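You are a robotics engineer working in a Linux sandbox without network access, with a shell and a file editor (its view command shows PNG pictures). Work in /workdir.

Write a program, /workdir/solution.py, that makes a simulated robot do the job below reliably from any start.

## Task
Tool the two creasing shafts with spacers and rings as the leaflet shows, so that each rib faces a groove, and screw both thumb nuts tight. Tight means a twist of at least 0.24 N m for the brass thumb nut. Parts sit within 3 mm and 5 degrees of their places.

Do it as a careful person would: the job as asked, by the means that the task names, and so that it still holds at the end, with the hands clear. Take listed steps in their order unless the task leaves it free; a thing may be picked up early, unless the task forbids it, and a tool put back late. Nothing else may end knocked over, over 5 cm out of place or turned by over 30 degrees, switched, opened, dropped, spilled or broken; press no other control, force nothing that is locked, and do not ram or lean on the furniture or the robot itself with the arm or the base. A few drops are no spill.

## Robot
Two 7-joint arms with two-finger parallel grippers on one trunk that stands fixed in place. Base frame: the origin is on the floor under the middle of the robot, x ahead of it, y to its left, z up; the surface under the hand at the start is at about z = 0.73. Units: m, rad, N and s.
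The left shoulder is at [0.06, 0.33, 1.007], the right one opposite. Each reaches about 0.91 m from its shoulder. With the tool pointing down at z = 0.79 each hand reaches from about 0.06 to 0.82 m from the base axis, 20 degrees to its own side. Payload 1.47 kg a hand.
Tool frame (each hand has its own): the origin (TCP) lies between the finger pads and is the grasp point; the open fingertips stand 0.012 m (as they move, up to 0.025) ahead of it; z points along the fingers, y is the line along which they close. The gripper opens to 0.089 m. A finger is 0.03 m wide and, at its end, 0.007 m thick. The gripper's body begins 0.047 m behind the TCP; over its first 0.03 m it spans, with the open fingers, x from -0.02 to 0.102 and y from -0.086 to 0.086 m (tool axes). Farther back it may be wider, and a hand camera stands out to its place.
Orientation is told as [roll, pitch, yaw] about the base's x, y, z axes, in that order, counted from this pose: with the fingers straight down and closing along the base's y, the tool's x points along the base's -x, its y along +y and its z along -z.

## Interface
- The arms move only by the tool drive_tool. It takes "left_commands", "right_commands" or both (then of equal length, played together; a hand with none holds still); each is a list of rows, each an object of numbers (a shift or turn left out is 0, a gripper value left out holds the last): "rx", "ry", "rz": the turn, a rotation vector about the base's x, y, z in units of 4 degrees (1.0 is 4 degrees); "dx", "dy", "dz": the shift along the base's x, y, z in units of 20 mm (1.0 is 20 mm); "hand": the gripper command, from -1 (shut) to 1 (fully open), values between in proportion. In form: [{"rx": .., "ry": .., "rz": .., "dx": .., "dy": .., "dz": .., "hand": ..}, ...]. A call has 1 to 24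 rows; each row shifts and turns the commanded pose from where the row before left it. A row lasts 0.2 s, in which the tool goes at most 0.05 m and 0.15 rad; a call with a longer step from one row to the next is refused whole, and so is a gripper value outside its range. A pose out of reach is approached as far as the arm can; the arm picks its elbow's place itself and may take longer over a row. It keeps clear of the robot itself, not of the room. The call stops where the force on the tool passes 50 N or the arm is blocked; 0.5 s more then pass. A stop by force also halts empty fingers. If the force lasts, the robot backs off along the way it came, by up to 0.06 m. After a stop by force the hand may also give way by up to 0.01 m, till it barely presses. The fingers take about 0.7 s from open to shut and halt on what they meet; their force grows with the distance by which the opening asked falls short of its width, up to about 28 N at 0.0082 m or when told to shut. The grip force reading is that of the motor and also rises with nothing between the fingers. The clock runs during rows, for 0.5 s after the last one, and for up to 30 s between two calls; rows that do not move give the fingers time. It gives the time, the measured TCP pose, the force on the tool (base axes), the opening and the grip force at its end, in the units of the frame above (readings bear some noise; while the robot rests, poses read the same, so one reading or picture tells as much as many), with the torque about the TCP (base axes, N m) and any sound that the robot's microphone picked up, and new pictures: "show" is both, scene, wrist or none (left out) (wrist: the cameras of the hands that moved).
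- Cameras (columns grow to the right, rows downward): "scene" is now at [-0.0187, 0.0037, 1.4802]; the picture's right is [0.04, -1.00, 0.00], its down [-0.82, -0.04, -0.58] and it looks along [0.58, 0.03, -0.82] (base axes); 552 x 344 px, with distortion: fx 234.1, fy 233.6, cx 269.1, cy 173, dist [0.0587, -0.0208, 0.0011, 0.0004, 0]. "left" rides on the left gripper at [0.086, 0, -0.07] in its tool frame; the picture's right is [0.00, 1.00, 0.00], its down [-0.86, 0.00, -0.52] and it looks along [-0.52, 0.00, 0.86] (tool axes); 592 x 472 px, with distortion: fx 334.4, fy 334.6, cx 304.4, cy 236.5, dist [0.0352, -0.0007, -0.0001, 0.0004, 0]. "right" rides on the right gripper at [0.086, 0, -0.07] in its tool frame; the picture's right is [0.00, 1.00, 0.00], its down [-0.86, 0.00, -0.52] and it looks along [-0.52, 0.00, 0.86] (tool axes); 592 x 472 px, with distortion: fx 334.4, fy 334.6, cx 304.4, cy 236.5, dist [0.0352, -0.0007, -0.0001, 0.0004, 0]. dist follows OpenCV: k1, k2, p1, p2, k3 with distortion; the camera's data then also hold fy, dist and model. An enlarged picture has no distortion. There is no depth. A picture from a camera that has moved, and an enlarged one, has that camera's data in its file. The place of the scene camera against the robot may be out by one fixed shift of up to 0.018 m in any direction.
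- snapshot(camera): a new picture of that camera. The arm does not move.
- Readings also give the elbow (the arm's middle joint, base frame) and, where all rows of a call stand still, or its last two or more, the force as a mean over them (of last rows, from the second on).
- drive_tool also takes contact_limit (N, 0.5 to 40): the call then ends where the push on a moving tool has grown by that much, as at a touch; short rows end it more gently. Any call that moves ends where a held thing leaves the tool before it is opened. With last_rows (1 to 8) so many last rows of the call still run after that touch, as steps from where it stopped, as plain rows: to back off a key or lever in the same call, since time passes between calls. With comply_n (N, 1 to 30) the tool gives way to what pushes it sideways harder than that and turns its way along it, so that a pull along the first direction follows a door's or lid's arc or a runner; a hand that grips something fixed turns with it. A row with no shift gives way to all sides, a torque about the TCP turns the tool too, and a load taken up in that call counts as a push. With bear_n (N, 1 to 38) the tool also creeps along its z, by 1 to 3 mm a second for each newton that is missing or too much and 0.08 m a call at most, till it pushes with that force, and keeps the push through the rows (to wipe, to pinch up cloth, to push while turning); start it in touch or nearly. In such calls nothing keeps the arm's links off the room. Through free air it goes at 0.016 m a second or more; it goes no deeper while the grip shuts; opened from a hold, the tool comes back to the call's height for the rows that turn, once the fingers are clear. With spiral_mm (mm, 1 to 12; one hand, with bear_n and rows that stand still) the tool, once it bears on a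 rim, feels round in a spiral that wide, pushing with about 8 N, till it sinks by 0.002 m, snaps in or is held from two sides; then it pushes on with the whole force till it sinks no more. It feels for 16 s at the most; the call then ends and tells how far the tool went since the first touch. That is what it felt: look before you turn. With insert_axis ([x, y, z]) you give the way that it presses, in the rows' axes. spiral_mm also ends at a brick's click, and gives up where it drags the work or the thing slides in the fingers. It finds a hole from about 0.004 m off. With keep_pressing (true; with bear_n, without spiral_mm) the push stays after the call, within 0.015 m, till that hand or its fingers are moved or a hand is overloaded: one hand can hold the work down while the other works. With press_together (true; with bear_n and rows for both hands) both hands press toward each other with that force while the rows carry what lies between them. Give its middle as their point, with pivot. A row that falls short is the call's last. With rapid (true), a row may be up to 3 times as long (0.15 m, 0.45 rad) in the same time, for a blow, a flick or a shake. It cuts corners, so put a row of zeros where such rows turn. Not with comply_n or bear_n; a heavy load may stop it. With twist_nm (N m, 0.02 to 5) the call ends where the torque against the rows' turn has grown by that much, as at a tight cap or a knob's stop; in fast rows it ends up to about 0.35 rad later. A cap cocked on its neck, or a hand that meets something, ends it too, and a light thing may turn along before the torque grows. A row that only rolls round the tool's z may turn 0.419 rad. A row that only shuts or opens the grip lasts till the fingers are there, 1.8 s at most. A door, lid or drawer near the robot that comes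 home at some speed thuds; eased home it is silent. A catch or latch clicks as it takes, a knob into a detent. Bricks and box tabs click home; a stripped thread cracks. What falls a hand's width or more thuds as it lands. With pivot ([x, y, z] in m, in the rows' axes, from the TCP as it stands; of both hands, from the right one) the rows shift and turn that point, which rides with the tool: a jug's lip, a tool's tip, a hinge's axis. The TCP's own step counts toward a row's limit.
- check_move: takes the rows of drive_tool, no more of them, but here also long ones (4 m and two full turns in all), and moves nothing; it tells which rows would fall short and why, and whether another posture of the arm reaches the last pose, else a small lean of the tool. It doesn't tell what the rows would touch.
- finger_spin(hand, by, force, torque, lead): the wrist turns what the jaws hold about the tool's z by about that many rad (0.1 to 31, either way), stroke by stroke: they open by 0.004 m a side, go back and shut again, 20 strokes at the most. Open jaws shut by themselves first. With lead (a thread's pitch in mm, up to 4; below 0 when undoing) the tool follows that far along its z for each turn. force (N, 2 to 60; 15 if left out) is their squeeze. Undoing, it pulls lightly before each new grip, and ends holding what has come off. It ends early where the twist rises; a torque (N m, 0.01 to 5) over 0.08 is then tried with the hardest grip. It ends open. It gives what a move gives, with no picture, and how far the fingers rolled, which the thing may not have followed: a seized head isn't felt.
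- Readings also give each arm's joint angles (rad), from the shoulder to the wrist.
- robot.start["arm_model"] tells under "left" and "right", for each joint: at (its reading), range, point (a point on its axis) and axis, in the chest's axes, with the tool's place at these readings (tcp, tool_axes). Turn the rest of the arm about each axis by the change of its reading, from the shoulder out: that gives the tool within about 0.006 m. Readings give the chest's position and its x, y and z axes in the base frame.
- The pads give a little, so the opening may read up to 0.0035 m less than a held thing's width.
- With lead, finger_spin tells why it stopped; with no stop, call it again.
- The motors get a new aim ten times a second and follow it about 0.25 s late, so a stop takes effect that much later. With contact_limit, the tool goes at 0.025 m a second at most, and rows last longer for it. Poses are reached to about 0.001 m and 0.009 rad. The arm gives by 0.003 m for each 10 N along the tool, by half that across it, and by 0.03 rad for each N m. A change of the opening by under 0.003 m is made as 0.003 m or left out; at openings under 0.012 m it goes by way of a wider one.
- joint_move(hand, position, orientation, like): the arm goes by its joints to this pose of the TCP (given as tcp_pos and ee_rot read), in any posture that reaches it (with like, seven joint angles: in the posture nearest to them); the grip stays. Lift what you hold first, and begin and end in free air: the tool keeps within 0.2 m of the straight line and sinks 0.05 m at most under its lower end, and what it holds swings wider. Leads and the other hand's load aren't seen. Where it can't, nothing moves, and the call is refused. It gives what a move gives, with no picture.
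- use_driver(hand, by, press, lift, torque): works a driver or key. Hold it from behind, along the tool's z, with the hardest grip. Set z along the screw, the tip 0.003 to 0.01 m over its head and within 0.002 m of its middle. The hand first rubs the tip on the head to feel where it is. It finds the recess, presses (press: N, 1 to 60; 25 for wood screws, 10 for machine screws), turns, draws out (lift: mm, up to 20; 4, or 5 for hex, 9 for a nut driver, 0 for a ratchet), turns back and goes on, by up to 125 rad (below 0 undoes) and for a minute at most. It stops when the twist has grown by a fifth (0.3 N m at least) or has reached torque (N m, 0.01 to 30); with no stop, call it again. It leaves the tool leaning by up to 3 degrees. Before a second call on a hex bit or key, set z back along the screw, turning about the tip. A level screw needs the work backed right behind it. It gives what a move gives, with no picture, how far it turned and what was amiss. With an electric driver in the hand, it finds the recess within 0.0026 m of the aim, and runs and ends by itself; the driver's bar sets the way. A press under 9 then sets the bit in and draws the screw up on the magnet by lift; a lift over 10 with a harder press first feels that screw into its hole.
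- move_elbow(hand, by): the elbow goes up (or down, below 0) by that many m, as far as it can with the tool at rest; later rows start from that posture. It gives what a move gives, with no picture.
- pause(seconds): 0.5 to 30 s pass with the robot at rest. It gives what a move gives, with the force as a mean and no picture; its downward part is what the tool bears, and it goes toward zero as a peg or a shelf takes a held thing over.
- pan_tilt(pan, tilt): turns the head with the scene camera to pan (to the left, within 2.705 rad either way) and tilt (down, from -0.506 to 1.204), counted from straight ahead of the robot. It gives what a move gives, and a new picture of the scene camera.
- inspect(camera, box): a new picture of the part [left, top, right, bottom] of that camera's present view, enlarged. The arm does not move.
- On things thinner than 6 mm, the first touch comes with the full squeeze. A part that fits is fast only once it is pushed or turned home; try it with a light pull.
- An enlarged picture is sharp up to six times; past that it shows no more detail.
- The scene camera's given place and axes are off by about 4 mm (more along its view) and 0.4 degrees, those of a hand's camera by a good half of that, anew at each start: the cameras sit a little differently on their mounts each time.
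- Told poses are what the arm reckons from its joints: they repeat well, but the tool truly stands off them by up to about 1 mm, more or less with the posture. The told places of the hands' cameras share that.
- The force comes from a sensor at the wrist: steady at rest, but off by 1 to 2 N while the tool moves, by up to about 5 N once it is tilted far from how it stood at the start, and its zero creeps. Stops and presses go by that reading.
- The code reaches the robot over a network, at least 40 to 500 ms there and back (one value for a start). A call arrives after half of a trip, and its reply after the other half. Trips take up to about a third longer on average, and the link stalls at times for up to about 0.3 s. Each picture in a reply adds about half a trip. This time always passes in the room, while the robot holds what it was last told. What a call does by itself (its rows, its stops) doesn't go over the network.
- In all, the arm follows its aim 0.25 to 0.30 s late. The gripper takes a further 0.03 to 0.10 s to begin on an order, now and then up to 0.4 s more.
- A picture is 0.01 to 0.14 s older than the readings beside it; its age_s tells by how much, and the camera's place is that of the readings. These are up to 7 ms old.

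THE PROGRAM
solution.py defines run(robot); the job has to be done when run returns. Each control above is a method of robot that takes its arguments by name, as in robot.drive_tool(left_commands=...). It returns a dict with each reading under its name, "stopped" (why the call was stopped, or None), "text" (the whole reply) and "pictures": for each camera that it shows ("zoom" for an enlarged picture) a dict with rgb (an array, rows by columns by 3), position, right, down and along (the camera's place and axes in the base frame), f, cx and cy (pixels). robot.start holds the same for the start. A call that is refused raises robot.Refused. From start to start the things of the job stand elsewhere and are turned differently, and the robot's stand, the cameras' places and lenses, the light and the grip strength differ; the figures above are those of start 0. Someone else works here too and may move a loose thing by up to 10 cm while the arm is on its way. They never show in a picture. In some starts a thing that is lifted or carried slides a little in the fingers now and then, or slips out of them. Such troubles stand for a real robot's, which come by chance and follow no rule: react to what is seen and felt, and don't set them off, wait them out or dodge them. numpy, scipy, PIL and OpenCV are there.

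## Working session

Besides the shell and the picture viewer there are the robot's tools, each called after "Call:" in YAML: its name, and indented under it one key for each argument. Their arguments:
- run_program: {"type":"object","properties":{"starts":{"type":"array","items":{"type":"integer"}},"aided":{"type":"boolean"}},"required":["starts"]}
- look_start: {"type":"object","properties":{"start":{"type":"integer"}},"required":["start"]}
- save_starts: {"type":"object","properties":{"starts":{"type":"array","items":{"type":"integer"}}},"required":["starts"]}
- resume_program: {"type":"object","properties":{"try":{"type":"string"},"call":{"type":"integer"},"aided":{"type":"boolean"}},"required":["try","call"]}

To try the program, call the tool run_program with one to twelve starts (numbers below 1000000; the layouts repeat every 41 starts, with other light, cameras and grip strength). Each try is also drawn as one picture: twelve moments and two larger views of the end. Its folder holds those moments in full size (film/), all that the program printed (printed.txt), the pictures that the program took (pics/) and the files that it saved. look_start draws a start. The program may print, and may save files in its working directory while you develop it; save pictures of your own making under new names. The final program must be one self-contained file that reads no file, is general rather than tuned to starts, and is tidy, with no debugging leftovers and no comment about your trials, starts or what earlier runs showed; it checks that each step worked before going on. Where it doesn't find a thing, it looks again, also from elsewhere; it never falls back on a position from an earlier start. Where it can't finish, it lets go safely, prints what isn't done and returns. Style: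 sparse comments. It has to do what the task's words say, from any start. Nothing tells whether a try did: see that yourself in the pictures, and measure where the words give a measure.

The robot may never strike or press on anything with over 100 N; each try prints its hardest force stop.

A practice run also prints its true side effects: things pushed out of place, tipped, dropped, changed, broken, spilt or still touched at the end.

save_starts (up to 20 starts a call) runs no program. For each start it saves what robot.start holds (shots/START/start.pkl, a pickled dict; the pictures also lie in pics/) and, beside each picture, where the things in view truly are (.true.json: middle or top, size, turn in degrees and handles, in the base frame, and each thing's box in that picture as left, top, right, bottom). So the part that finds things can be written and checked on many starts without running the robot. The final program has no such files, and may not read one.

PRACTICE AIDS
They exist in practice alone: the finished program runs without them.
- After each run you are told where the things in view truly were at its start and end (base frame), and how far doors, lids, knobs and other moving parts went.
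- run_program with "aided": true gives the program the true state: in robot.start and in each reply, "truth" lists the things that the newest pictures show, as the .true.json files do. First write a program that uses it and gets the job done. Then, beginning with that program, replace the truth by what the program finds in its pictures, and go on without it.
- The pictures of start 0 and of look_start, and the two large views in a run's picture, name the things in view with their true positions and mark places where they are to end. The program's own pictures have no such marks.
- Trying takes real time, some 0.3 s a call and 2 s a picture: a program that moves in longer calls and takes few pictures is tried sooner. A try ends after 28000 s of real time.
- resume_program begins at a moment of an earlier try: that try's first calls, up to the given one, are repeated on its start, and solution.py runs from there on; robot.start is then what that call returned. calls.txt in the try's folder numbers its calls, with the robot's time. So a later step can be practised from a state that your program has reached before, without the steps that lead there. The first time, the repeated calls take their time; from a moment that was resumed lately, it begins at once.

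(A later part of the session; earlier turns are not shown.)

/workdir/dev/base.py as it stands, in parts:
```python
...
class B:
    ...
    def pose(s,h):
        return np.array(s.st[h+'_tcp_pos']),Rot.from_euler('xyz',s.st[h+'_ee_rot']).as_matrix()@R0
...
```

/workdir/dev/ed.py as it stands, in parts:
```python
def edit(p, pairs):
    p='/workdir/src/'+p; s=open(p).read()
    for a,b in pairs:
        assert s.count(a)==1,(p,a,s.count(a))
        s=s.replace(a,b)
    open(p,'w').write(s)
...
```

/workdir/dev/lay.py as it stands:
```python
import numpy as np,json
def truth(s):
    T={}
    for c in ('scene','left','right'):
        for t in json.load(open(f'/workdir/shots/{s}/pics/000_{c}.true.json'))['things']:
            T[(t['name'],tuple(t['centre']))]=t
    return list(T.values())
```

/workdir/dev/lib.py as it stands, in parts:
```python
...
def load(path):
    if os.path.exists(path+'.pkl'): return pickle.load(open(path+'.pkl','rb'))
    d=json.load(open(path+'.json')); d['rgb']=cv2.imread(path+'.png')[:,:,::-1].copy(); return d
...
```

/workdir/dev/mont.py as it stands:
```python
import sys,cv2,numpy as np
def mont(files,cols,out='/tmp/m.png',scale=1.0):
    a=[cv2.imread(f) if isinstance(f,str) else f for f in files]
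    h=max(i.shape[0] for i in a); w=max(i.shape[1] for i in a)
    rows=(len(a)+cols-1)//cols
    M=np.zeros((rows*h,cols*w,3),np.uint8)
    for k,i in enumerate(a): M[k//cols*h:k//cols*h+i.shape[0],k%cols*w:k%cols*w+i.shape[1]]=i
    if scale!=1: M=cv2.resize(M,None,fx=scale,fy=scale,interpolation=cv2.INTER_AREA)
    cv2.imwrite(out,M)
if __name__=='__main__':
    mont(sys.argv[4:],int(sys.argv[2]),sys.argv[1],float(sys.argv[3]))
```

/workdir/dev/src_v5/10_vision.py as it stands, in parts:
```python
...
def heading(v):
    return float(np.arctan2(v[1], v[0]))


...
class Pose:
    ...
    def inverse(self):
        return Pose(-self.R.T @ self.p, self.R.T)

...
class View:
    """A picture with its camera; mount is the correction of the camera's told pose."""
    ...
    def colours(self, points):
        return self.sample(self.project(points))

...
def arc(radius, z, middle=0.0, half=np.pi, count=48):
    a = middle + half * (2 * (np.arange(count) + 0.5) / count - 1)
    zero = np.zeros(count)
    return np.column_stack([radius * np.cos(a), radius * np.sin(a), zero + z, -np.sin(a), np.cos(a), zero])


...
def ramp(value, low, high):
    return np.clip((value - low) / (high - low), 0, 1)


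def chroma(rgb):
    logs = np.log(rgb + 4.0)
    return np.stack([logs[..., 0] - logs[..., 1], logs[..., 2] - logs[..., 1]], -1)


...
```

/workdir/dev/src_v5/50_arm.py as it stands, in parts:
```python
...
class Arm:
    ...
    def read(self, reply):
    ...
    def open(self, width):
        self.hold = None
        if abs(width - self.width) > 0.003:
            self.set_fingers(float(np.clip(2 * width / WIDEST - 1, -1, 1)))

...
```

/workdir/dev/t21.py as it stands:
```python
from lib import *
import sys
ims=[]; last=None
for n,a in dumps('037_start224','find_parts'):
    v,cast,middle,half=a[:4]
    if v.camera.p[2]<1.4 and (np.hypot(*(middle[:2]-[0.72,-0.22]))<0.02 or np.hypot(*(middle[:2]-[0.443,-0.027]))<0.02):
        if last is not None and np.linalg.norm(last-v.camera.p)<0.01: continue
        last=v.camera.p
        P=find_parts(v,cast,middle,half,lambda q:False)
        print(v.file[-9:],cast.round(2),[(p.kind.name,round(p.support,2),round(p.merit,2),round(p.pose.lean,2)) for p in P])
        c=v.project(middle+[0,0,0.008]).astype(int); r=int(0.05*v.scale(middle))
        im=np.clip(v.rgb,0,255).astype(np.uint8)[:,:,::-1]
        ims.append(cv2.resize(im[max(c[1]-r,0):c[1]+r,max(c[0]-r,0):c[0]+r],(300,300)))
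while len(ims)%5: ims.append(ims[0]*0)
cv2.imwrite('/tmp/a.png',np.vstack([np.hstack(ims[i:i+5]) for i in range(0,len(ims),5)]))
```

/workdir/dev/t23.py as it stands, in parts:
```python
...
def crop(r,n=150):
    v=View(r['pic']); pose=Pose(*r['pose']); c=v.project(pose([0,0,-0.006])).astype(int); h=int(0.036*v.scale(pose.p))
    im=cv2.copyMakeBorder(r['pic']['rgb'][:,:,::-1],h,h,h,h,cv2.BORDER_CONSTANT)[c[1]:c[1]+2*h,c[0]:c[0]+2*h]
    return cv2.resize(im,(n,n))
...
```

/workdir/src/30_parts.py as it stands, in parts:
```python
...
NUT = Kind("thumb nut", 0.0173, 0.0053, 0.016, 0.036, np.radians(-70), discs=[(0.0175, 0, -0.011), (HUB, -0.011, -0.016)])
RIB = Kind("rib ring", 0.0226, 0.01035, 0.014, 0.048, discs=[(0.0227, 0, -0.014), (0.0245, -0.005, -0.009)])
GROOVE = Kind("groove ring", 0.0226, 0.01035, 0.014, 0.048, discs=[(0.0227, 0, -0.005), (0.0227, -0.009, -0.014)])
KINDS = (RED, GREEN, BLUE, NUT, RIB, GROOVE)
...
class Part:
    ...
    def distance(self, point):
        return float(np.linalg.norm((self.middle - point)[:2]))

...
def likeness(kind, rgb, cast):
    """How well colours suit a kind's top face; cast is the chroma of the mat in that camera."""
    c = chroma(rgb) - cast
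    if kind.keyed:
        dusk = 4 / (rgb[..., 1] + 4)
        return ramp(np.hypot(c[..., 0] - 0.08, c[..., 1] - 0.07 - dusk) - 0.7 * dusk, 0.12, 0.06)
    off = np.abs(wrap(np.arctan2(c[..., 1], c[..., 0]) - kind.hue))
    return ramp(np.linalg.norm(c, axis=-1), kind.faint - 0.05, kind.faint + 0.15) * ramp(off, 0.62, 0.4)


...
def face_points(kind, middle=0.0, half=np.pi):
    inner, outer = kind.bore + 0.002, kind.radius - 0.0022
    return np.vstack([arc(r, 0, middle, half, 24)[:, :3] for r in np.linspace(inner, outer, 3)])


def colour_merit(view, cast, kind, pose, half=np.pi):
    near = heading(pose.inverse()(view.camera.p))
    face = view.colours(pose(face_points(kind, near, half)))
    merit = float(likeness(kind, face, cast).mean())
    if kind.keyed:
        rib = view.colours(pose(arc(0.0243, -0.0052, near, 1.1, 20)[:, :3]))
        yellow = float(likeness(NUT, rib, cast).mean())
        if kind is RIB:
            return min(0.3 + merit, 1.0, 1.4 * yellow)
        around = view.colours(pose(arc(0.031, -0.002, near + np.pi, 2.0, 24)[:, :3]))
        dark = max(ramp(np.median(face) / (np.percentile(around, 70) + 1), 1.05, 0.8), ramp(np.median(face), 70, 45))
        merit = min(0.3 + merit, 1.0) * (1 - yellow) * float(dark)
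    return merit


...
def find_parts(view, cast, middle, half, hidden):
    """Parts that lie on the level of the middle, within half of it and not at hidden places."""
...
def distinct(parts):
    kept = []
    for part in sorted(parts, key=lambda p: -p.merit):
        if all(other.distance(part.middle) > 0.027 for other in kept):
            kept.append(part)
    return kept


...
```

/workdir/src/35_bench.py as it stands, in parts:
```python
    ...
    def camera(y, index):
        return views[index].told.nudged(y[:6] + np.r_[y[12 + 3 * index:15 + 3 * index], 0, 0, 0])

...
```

```bash
cd /workdir; ls -la /tmp/samples.pkl; cat > dev/t24.py <<'E'
from lib import *
R=pickle.load(open('/tmp/samples.pkl','rb'))
rows={}
for r in R:
    if r['kind'] not in ('rib ring','groove ring'): continue
    v=View(r['pic']); pose=Pose(*r['pose']); cast=r['cast']
    near=heading(pose.inverse()(v.camera.p))
    face=v.colours(pose(face_points(RIB,near)))
    rib=v.colours(pose(arc(0.0243,-0.0052,near,1.1,20)[:,:3]))
    around=v.colours(pose(arc(0.031,-0.002,near+np.pi,2.0,24)[:,:3]))
    g=np.percentile(around,70)
    c=chroma(rib)-cast
    rows.setdefault((r['kind'],r['scene']),[]).append((np.median(face),g,np.median(face)/g,np.median(rib.max(1)),np.median(rib.max(1))/g,np.median(np.linalg.norm(c,axis=1)),np.degrees(np.median(np.arctan2(c[:,1],c[:,0]))),likeness(NUT,rib,cast).mean(),np.median(rib[:,0]-rib[:,2]*np.exp(cast[0]-cast[1]))))
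np.set_printoptions(suppress=True,linewidth=200)
print('face ground face/g ribmax rib/g mag hue yellow r-b')
for k,x in rows.items():
    x=np.array(x); print(k,len(x)); print(np.percentile(x,[0,1,5,50,95,99,100],axis=0).round(2))
E
cd dev && python3 t24.py
```

```text
-rw-r--r-- 1 agent agent 338893962 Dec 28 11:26 /tmp/samples.pkl
face ground face/g ribmax rib/g mag hue yellow r-b
('groove ring', np.True_) 220
[[  20.62   78.91    0.25    2.7     0.02    0.11 -124.61    0.    -10.79]
 [  22.75   82.16    0.27    2.84    0.02    0.11 -116.24    0.    -10.22]
 [  28.8    94.39    0.29    3.44    0.03    0.15  -79.82    0.     -7.58]
 [  45.27  121.63    0.37    7.97    0.07    0.26   26.18    0.     -0.25]
 [  82.77  148.32    0.62   15.35    0.13    0.53  137.61    0.16    7.63]
 [  94.52  152.28    0.67   16.13    0.16    0.6   147.45    0.3     8.45]
 [ 103.43  158.37    0.69   23.91    0.25    0.73  151.38    0.42    9.13]]
('rib ring', np.True_) 228
[[ 83.58  86.34   0.84 155.95   1.37   0.59 -81.14   1.   125.29]
 [102.99  92.5    0.87 169.78   1.39   0.64 -80.41   1.   128.56]
 [118.71 108.22   0.95 182.76   1.47   0.66 -79.29   1.   132.45]
 [157.77 132.7    1.11 221.79   1.64   1.09 -77.26   1.   157.36]
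 [215.05 159.33   1.77 241.37   1.87   1.31 -71.97   1.   178.36]
 [239.06 171.96   1.93 246.23   1.94   1.35 -70.44   1.   185.54]
 [248.35 172.97   2.09 247.9    2.06   1.38 -68.89   1.   191.52]]
('rib ring', np.False_) 313
[[ 80.27  51.48   0.86  94.14   1.25   0.66 -82.47   1.    86.36]
 [ 89.64  64.89   0.97 120.42   1.33   0.82 -82.06   1.   103.51]
 [110.64  77.5    1.21 153.26   1.48   1.   -81.57   1.   129.88]
 [177.4  109.42   1.64 198.12   1.81   1.52 -79.86   1.   166.12]
 [249.75 144.2    2.23 244.15   2.23   1.85 -75.67   1.   196.55]
 [254.56 159.63   2.46 251.16   2.46   1.95 -73.25   1.   205.91]
 [254.82 177.11   2.73 253.41   2.8    2.05 -70.15   1.   214.86]]
('groove ring', np.False_) 296
[[  11.04   47.11    0.2     3.29    0.03    0.01 -163.18    0.     -8.78]
 [  13.33   58.67    0.23    5.35    0.05    0.02 -158.22    0.     -7.85]
 [  27.24   75.07    0.32    8.87    0.09    0.02 -150.29    0.     -6.39]
 [  56.5   103.44    0.54   30.86    0.3     0.16  -82.21    0.      1.49]
 [  99.4   143.88    0.79   77.98    0.74    0.54  141.82    0.54    8.14]
 [ 116.57  152.32    0.81   92.63    0.84    0.64  159.77    0.63   10.75]
 [ 122.93  161.3     0.86  129.41    0.86    0.77  172.79    0.7    11.82]]
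```

```bash
cd /workdir; cat > dev/t25.py <<'E'
from lib import *
R=pickle.load(open('/tmp/samples.pkl','rb'))
K={k.name:k for k in KINDS}
np.set_printoptions(suppress=True,linewidth=200)
rows=[]
for r in R:
    if r['kind'] not in ('thumb nut','red spacer'): continue
    k=K[r['kind']]
    v=View(r['pic']); pose=Pose(*r['pose']); cast=r['cast']
    near=heading(pose.inverse()(v.camera.p))
    face=v.colours(pose(face_points(k,near)))
    c=chroma(face)-cast
    m=np.median(c,axis=0)
    rows.append((r['kind'],r['run'],r['scene'],np.median(face,axis=0).round(),cast.round(2),round(np.linalg.norm(m),2),round(np.degrees(np.arctan2(m[1],m[0]))),round(float(likeness(k,face,cast).mean()),2)))
N=sorted([r for r in rows if r[0]=='thumb nut'],key=lambda r:r[5])
for r in N[:22]: print(r[1:])
print(np.percentile([r[6] for r in N],[0,1,5,50,95,100]))
N=sorted([r for r in rows if r[0]!='thumb nut'],key=lambda r:r[5])
for r in N[:8]: print(r[1:])
print(np.percentile([r[6] for r in N],[0,1,5,50,95,100]))
E
cd dev && python3 t25.py
```

```text
('/029_start61', np.False_, array([247., 206., 151.], dtype=float32), array([-0.02, -0.18], dtype=float32), np.float32(0.23), -31, 0.0)
('035_start155', np.False_, array([255., 220., 150.], dtype=float32), array([-0.01, -0.14], dtype=float32), np.float32(0.28), -57, 0.19)
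('/031_start86', np.False_, array([254., 218., 149.], dtype=float32), array([-0.07, -0.13], dtype=float32), np.float32(0.33), -47, 0.44)
('/031_start83', np.False_, array([225., 186., 130.], dtype=float32), array([-0.05, -0.1 ], dtype=float32), np.float32(0.34), -47, 0.47)
('035_start148', np.False_, array([239., 202., 149.], dtype=float32), array([-0.07, -0.04], dtype=float32), np.float32(0.35), -48, 0.53)
('035_start122', np.False_, array([238., 191., 126.], dtype=float32), array([-0.03, -0.15], dtype=float32), np.float32(0.36), -47, 0.5)
('/026_start22', np.False_, array([240., 188., 109.], dtype=float32), array([-0.03, -0.17], dtype=float32), np.float32(0.45), -52, 0.81)
('/031_start82', np.False_, array([234., 203., 134.], dtype=float32), array([-0.14, -0.03], dtype=float32), np.float32(0.47), -53, 0.97)
('035_start122', np.False_, array([234., 184., 107.], dtype=float32), array([-0.03, -0.15], dtype=float32), np.float32(0.47), -55, 0.79)
('037_start166', np.False_, array([217., 164.,  93.], dtype=float32), array([ 0.  , -0.13], dtype=float32), np.float32(0.5), -57, 0.96)
('037_start168', np.False_, array([252., 203., 120.], dtype=float32), array([-0.06, -0.1 ], dtype=float32), np.float32(0.5), -56, 0.98)
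('/026_start11', np.False_, array([255., 219., 134.], dtype=float32), array([-0.1 , -0.04], dtype=float32), np.float32(0.51), -62, 1.0)
('/024_start11', np.False_, array([255., 216., 126.], dtype=float32), array([-0.1 , -0.04], dtype=float32), np.float32(0.55), -62, 1.0)
('037_start166', np.False_, array([227., 170.,  90.], dtype=float32), array([ 0.  , -0.13], dtype=float32), np.float32(0.56), -60, 0.93)
('/034_start97', np.False_, array([251., 202.,  98.], dtype=float32), array([-0.09, -0.12], dtype=float32), np.float32(0.66), -62, 1.0)
('037_start170', np.False_, array([234., 184.,  88.], dtype=float32), array([-0.06, -0.1 ], dtype=float32), np.float32(0.68), -64, 1.0)
('/029_start43', np.False_, array([255., 249., 119.], dtype=float32), array([-0.09, -0.03], dtype=float32), np.float32(0.7), -81, 1.0)
('035_start148', np.False_, array([242., 190.,  91.], dtype=float32), array([-0.07, -0.04], dtype=float32), np.float32(0.74), -66, 1.0)
('/026_start33', np.False_, array([241., 188.,  84.], dtype=float32), array([-0.07, -0.08], dtype=float32), np.float32(0.77), -66, 1.0)
('/029_start61', np.False_, array([229., 171.,  68.], dtype=float32), array([-0.02, -0.18], dtype=float32), np.float32(0.77), -67, 1.0)
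('/031_start88', np.False_, array([254., 208., 100.], dtype=float32), array([-0.1, -0. ], dtype=float32), np.float32(0.77), -67, 1.0)
('035_start136', np.False_, array([244., 195.,  82.], dtype=float32), array([-0.09, -0.12], dtype=float32), np.float32(0.78), -67, 1.0)
[-81.   -77.24 -76.   -72.   -56.8  -31.  ]
('035_start122', np.False_, array([254., 124., 118.], dtype=float32), array([-0.03, -0.15], dtype=float32), np.float32(0.74), 8, 1.0)
('/031_start89', np.False_, array([254., 124., 117.], dtype=float32), array([-0.05, -0.09], dtype=float32), np.float32(0.76), 3, 1.0)
('031_start102', np.False_, array([251., 117., 112.], dtype=float32), array([-0.06, -0.11], dtype=float32), np.float32(0.81), 5, 1.0)
('/031_start91', np.False_, array([249., 109., 100.], dtype=float32), array([-0.05, -0.13], dtype=float32), np.float32(0.87), 3, 1.0)
('037_start224', np.False_, array([248., 101.,  95.], dtype=float32), array([ 0.  , -0.15], dtype=float32), np.float32(0.87), 6, 1.0)
('/031_start86', np.False_, array([225.,  97.,  92.], dtype=float32), array([-0.09, -0.12], dtype=float32), np.float32(0.91), 4, 1.0)
('035_start148', np.False_, array([239., 100.,  96.], dtype=float32), array([-0.07, -0.04], dtype=float32), np.float32(0.92), 0, 1.0)
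('/029_start58', np.True_, array([240.,  99.,  93.], dtype=float32), array([-0.09, -0.08], dtype=float32), np.float32(0.94), 1, 1.0)
[-34. -30. -27. -16.  -2.   8.]
```

```bash
cd /workdir; cat dev/ed.py; cat dev/t15.py; cp -r src dev/src_v6; python3 - <<'E'
import re
p='/workdir/src/30_parts.py'
s=open(p).read()
old='''    """How well colours suit a kind's top face; cast is the chroma of the mat in that camera."""
    c = chroma(rgb) - cast
'''
new='''    """How well colours suit a kind's top face; cast is the chroma of the mat in that camera."""
    if kind is NUT:
        glare = 0.55 * ramp(rgb.max(axis=-1), 190, 235) * rgb.min(axis=-1)
        rgb = rgb - glare[..., None]
    c = chroma(rgb) - cast
'''
assert old in s
s=s.replace(old,new)
old="        yellow = float(likeness(NUT, rib, cast).mean())\n        if kind is RIB:"
new="        yellow = float(np.mean(likeness(NUT, rib, cast) * ramp(np.ptp(rib, axis=-1), 25, 50)))\n        if kind is RIB:"
assert old in s
s=s.replace(old,new)
open(p,'w').write(s)
E
cd dev; python3 t23.py; python3 t21.py
```

```text
def edit(p, pairs):
    p='/workdir/src/'+p; s=open(p).read()
    for a,b in pairs:
        assert s.count(a)==1,(p,a,s.count(a))
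        s=s.replace(a,b)
    open(p,'w').write(s)
def swap(p,start,end,new):
    p='/workdir/src/'+p; s=open(p).read()
    assert s.count(start)==1,(p,start,s.count(start))
    a=s.index(start); b=s.index(end,a) if end else len(s)
    open(p,'w').write(s[:a]+new+s[b:])
from lib import *
import sys,time
from multiprocessing import Pool
N={'red':RED,'gre':GREEN,'blu':BLUE,'bra':NUT,'rib':RIB,'gro':GROOVE}
def one(run):
    s=int(run.split('start')[1])%41
    T=[t for t in truth(s) if t['name'][:3] in N]
    out=[]
    for n,a in dumps(run,'find_parts'):
        v,cast,middle,half=a[:4]
        cam='scene' if v.camera.p[2]>1.4 else 'hand'
        t0=time.time()
        for p in find_parts(v,cast,middle,half,lambda q:False):
            for t in T:
                if N[t['name'][:3]] is p.kind and p.distance(np.array(t['centre']))<0.008 and p.merit>0.45:
                    out.append((run,cam,t['name'],tuple(t['centre']),t['tilt'],round(np.degrees(p.pose.lean)),round(np.degrees(heading(p.axis))),round(p.support,2),round(p.merit,2),((p.middle-t['centre'])*1000).round(1),v.file[-8:]))
    return out
if __name__=='__main__':
    with Pool(4) as P: R=sum(P.map(one,sys.argv[1:]),[])
    for r in R:
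        if r[4]>5 or r[5]>7: print(*r)
    for cam in ('scene','hand'):
        L=np.array([r[5] for r in R if r[1]==cam and r[4]<5]); print(cam,len(L),(L>8).sum())
red spacer 683 marked 0.0 0.0 low 0 confusable 0
    [('t14', 'H', 1.0, 0.26), ('t61', 'H', 1.0, 0.26), ('168', 'S', 0.78, 0.0), ('t86', 'S', 0.78, 0.0), ('133', 'H', 0.99, 0.2), ('181', 'H', 1.0, 0.21), ('100', 'H', 1.0, 0.2), ('224', 'H', 1.0, 0.2), ('166', 'H', 1.0, 0.19), ('t92', 'H', 1.0, 0.19)]
green spacer 279 marked 0.0 0.0 low 0 confusable 0
    [('133', 'H', 1.0, 0.21), ('t10', 'H', 1.0, 0.15), ('t92', 'H', 1.0, 0.11), ('t61', 'H', 1.0, 0.11), ('103', 'H', 1.0, 0.1), ('224', 'H', 1.0, 0.1), ('t74', 'H', 1.0, 0.09), ('t14', 'H', 1.0, 0.09), ('181', 'H', 1.0, 0.08), ('122', 'H', 1.0, 0.08)]
blue spacer 315 marked 0.0 0.0 low 0 confusable 0
    [('t80', 'H', 0.76, 0.0), ('t18', 'H', 0.83, 0.0), ('t14', 'H', 1.0, 0.17), ('t86', 'H', 1.0, 0.14), ('t61', 'H', 1.0, 0.13), ('133', 'H', 1.0, 0.12), ('181', 'H', 1.0, 0.12), ('148', 'H', 0.89, 0.0), ('t92', 'H', 1.0, 0.11), ('t10', 'H', 1.0, 0.09)]
thumb nut 177 marked 0.0 0.0 low 0 confusable 0
    [('t83', 'H', 0.99, 0.0), ('t11', 'S', 1.0, 0.0), ('t11', 'H', 1.0, 0.0), ('t14', 'S', 1.0, 0.0), ('t14', 'H', 1.0, 0.0), ('t20', 'S', 1.0, 0.0), ('t20', 'H', 1.0, 0.0), ('t26', 'S', 1.0, 0.0), ('t26', 'H', 1.0, 0.0), ('t29', 'S', 1.0, 0.0)]
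rib ring 541 marked 1.0 1.0 low 0 confusable 0
    [('122', 'H', 0.79, 0.0), ('t61', 'H', 0.94, 0.0), ('t11', 'S', 1.0, 0.0), ('t11', 'H', 1.0, 0.0), ('t14', 'S', 1.0, 0.0), ('t14', 'H', 1.0, 0.0), ('t20', 'S', 1.0, 0.0), ('t20', 'H', 1.0, 0.0), ('t26', 'S', 1.0, 0.0), ('t26', 'H', 1.0, 0.0)]
groove ring 516 marked 1.0 1.0 low 10 confusable 0
    [('t14', 'H', 0.38, 0.0), ('t14', 'S', 0.38, 0.0), ('122', 'H', 0.42, 0.0), ('103', 'H', 0.61, 0.0), ('t80', 'H', 0.67, 0.0), ('t35', 'H', 0.68, 0.0), ('t92', 'H', 0.77, 0.0), ('101', 'H', 0.78, 0.0), ('133', 'H', 0.78, 0.0), ('133', 'S', 0.78, 0.0)]
/389_zoom [ 0.02 -0.15] [('groove ring', 0.82, 0.82, 0.01)]
/527_zoom [ 0.02 -0.15] [('thumb nut', 0.22, 0.06, 0.0), ('groove ring', 0.82, 0.81, 0.01)]
/534_zoom [ 0.02 -0.15] [('groove ring', 0.85, 0.85, 0.01)]
/546_zoom [ 0.02 -0.15] [('groove ring', 0.81, 0.81, 0.01)]
/566_zoom [ 0.02 -0.15] [('thumb nut', 0.23, 0.06, 0.0), ('groove ring', 0.83, 0.83, 0.0)]
/661_zoom [ 0.   -0.15] [('red spacer', 0.97, 0.97, 0.0)]
/663_zoom [ 0.   -0.15] [('red spacer', 0.95, 0.95, 0.0)]
/806_zoom [ 0.   -0.15] [('thumb nut', 0.89, 0.88, 0.13)]
/808_zoom [ 0.   -0.15] [('thumb nut', 0.77, 0.56, 0.02)]
/819_zoom [ 0.   -0.15] [('thumb nut', 0.96, 0.96, 0.07), ('thumb nut', 0.16, 0.15, 0.0), ('groove ring', 0.18, 0.15, 0.0), ('groove ring', 0.25, 0.2, 0.0), ('groove ring', 0.17, 0.15, 0.0), ('groove ring', 0.26, 0.26, 0.0)]
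```

```bash
cd /workdir; cat > dev/t26.py <<'E'
from lib import *
from t23 import crop,R
np.set_printoptions(suppress=True,linewidth=200)
ims=[]
for r in R:
    if r['kind']!='groove ring': continue
    v=View(r['pic']); pose=Pose(*r['pose']); cast=r['cast']
    c=colour_merit(v,cast,GROOVE,pose)
    if c<0.8:
        near=heading(pose.inverse()(v.camera.p))
        face=v.colours(pose(face_points(RIB,near)))
        around=v.colours(pose(arc(0.031,-0.002,near+np.pi,2.0,24)[:,:3]))
        print(r['run'],r['scene'],round(c,2),'like',likeness(GROOVE,face,cast).mean().round(2),np.median(face,axis=0).round(),(np.median(chroma(face),axis=0)-cast).round(2),np.percentile(around,70).round(),round(r['support'],2))
        ims.append(crop(r,180))
while len(ims)%6: ims.append(ims[0]*0)
cv2.imwrite('/tmp/a.png',np.vstack([np.hstack(ims[i:i+6]) for i in range(0,len(ims),6)]))
E
cd dev && python3 t26.py
```

```text
/024_start14 True 0.38 like 0.08 [32. 27. 21.] [ 0.17 -0.  ] 94.0 0.94
/024_start14 False 0.41 like 0.11 [32. 28. 22.] [ 0.18 -0.03] 73.0 0.87
/024_start14 True 0.41 like 0.11 [32. 27. 21.] [0.16 0.  ] 93.0 0.94
/024_start14 False 0.38 like 0.08 [31. 26. 19.] [ 0.18 -0.03] 71.0 0.88
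/024_start14 False 0.56 like 0.26 [41. 35. 28.] [ 0.16 -0.01] 82.0 0.84
/024_start14 False 0.45 like 0.15 [36. 30. 24.] [ 0.17 -0.03] 101.0 0.92
/024_start35 False 0.68 like 0.38 [14. 19. 28.] [-0.12  0.33] 78.0 0.86
/029_start80 False 0.67 like 0.37 [31. 41. 55.] [-0.04  0.26] 94.0 0.94
034_start101 False 0.78 like 1.0 [121. 117. 111.] [0.08 0.1 ] 135.0 0.89
034_start103 False 0.61 like 0.31 [24. 20. 17.] [0.17 0.03] 65.0 0.86
/034_start92 False 0.77 like 0.47 [26. 22. 19.] [0.19 0.06] 59.0 0.86
035_start122 False 0.42 like 0.12 [36. 29. 25.] [0.19 0.01] 99.0 0.92
035_start133 True 0.78 like 0.48 [35. 30. 26.] [0.15 0.03] 103.0 0.92
035_start133 False 0.78 like 0.48 [37. 34. 30.] [0.14 0.03] 76.0 0.92
```

```bash
cd /workdir; cat > dev/t27.py <<'E'
from lib import *
from multiprocessing import Pool
K={k.name:k for k in KINDS}
R=pickle.load(open('/tmp/samples.pkl','rb'))
def one(i):
    r=R[i]; v=View(r['pic']); pose=Pose(*r['pose']); k=K[r['kind']]
    mid=np.r_[pose.p[:2],r['level']]
    P=distinct([p for p in find_parts(v,r['cast'],mid,(0.015,0.015),lambda q:False)])
    P=[p for p in P if p.distance(pose.p)<0.008]
    best=P[0] if P else None
    return (r['run'],r['scene'],r['kind'],best and best.kind.name,best and round(best.merit,2))
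if __name__=='__main__':
    idx=[i for i,r in enumerate(R) if r['kind'] in ('groove ring','rib ring','thumb nut')]
    with Pool(4) as P: O=P.map(one,idx,20)
    bad=[o for o in O if o[3]!=o[2] or o[4]<0.55]
    print(len(O),len(bad))
    for b in bad: print(b)
E
cd dev && time python3 t27.py; python3 - <<'E'
from ed import *
edit('30_parts.py',[("- dusk) - 0.7 * dusk, 0.12, 0.06)","- dusk) - 0.4 * dusk - 7 * dusk ** 2, 0.12, 0.06)")])
E
time python3 t27.py; python3 t23.py | grep -A1 ring
```

```text
1234 8
('/024_start14', np.True_, 'groove ring', 'groove ring', 0.36)
('/024_start14', np.False_, 'groove ring', None, None)
('/024_start14', np.True_, 'groove ring', 'groove ring', 0.39)
('/024_start14', np.False_, 'groove ring', None, None)
('/024_start14', np.False_, 'groove ring', 'groove ring', 0.48)
('/024_start14', np.False_, 'groove ring', None, None)
('034_start103', np.False_, 'groove ring', 'groove ring', 0.53)
('035_start122', np.False_, 'groove ring', 'groove ring', 0.39)
1234 0
rib ring 541 marked 1.0 1.0 low 0 confusable 0
    [('122', 'H', 0.74, 0.0), ('t94', 'H', 0.96, 0.0), ('t61', 'H', 0.97, 0.0), ('t11', 'S', 1.0, 0.0), ('t11', 'H', 1.0, 0.0), ('t14', 'S', 1.0, 0.0), ('t14', 'H', 1.0, 0.0), ('t20', 'S', 1.0, 0.0), ('t20', 'H', 1.0, 0.0), ('t26', 'S', 1.0, 0.0)]
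groove ring 516 marked 1.0 1.0 low 0 confusable 0
    [('t14', 'H', 0.75, 0.0), ('101', 'H', 0.78, 0.0), ('136', 'H', 0.89, 0.0), ('183', 'H', 0.92, 0.0), ('t11', 'S', 1.0, 0.0), ('t11', 'H', 1.0, 0.0), ('t14', 'S', 1.0, 0.0), ('t20', 'S', 1.0, 0.0), ('t20', 'H', 1.0, 0.0), ('t26', 'S', 1.0, 0.0)]
real	1m21.484s
user	2m25.482s
sys	0m12.655s

real	1m23.044s
user	2m28.399s
sys	0m12.779s
```

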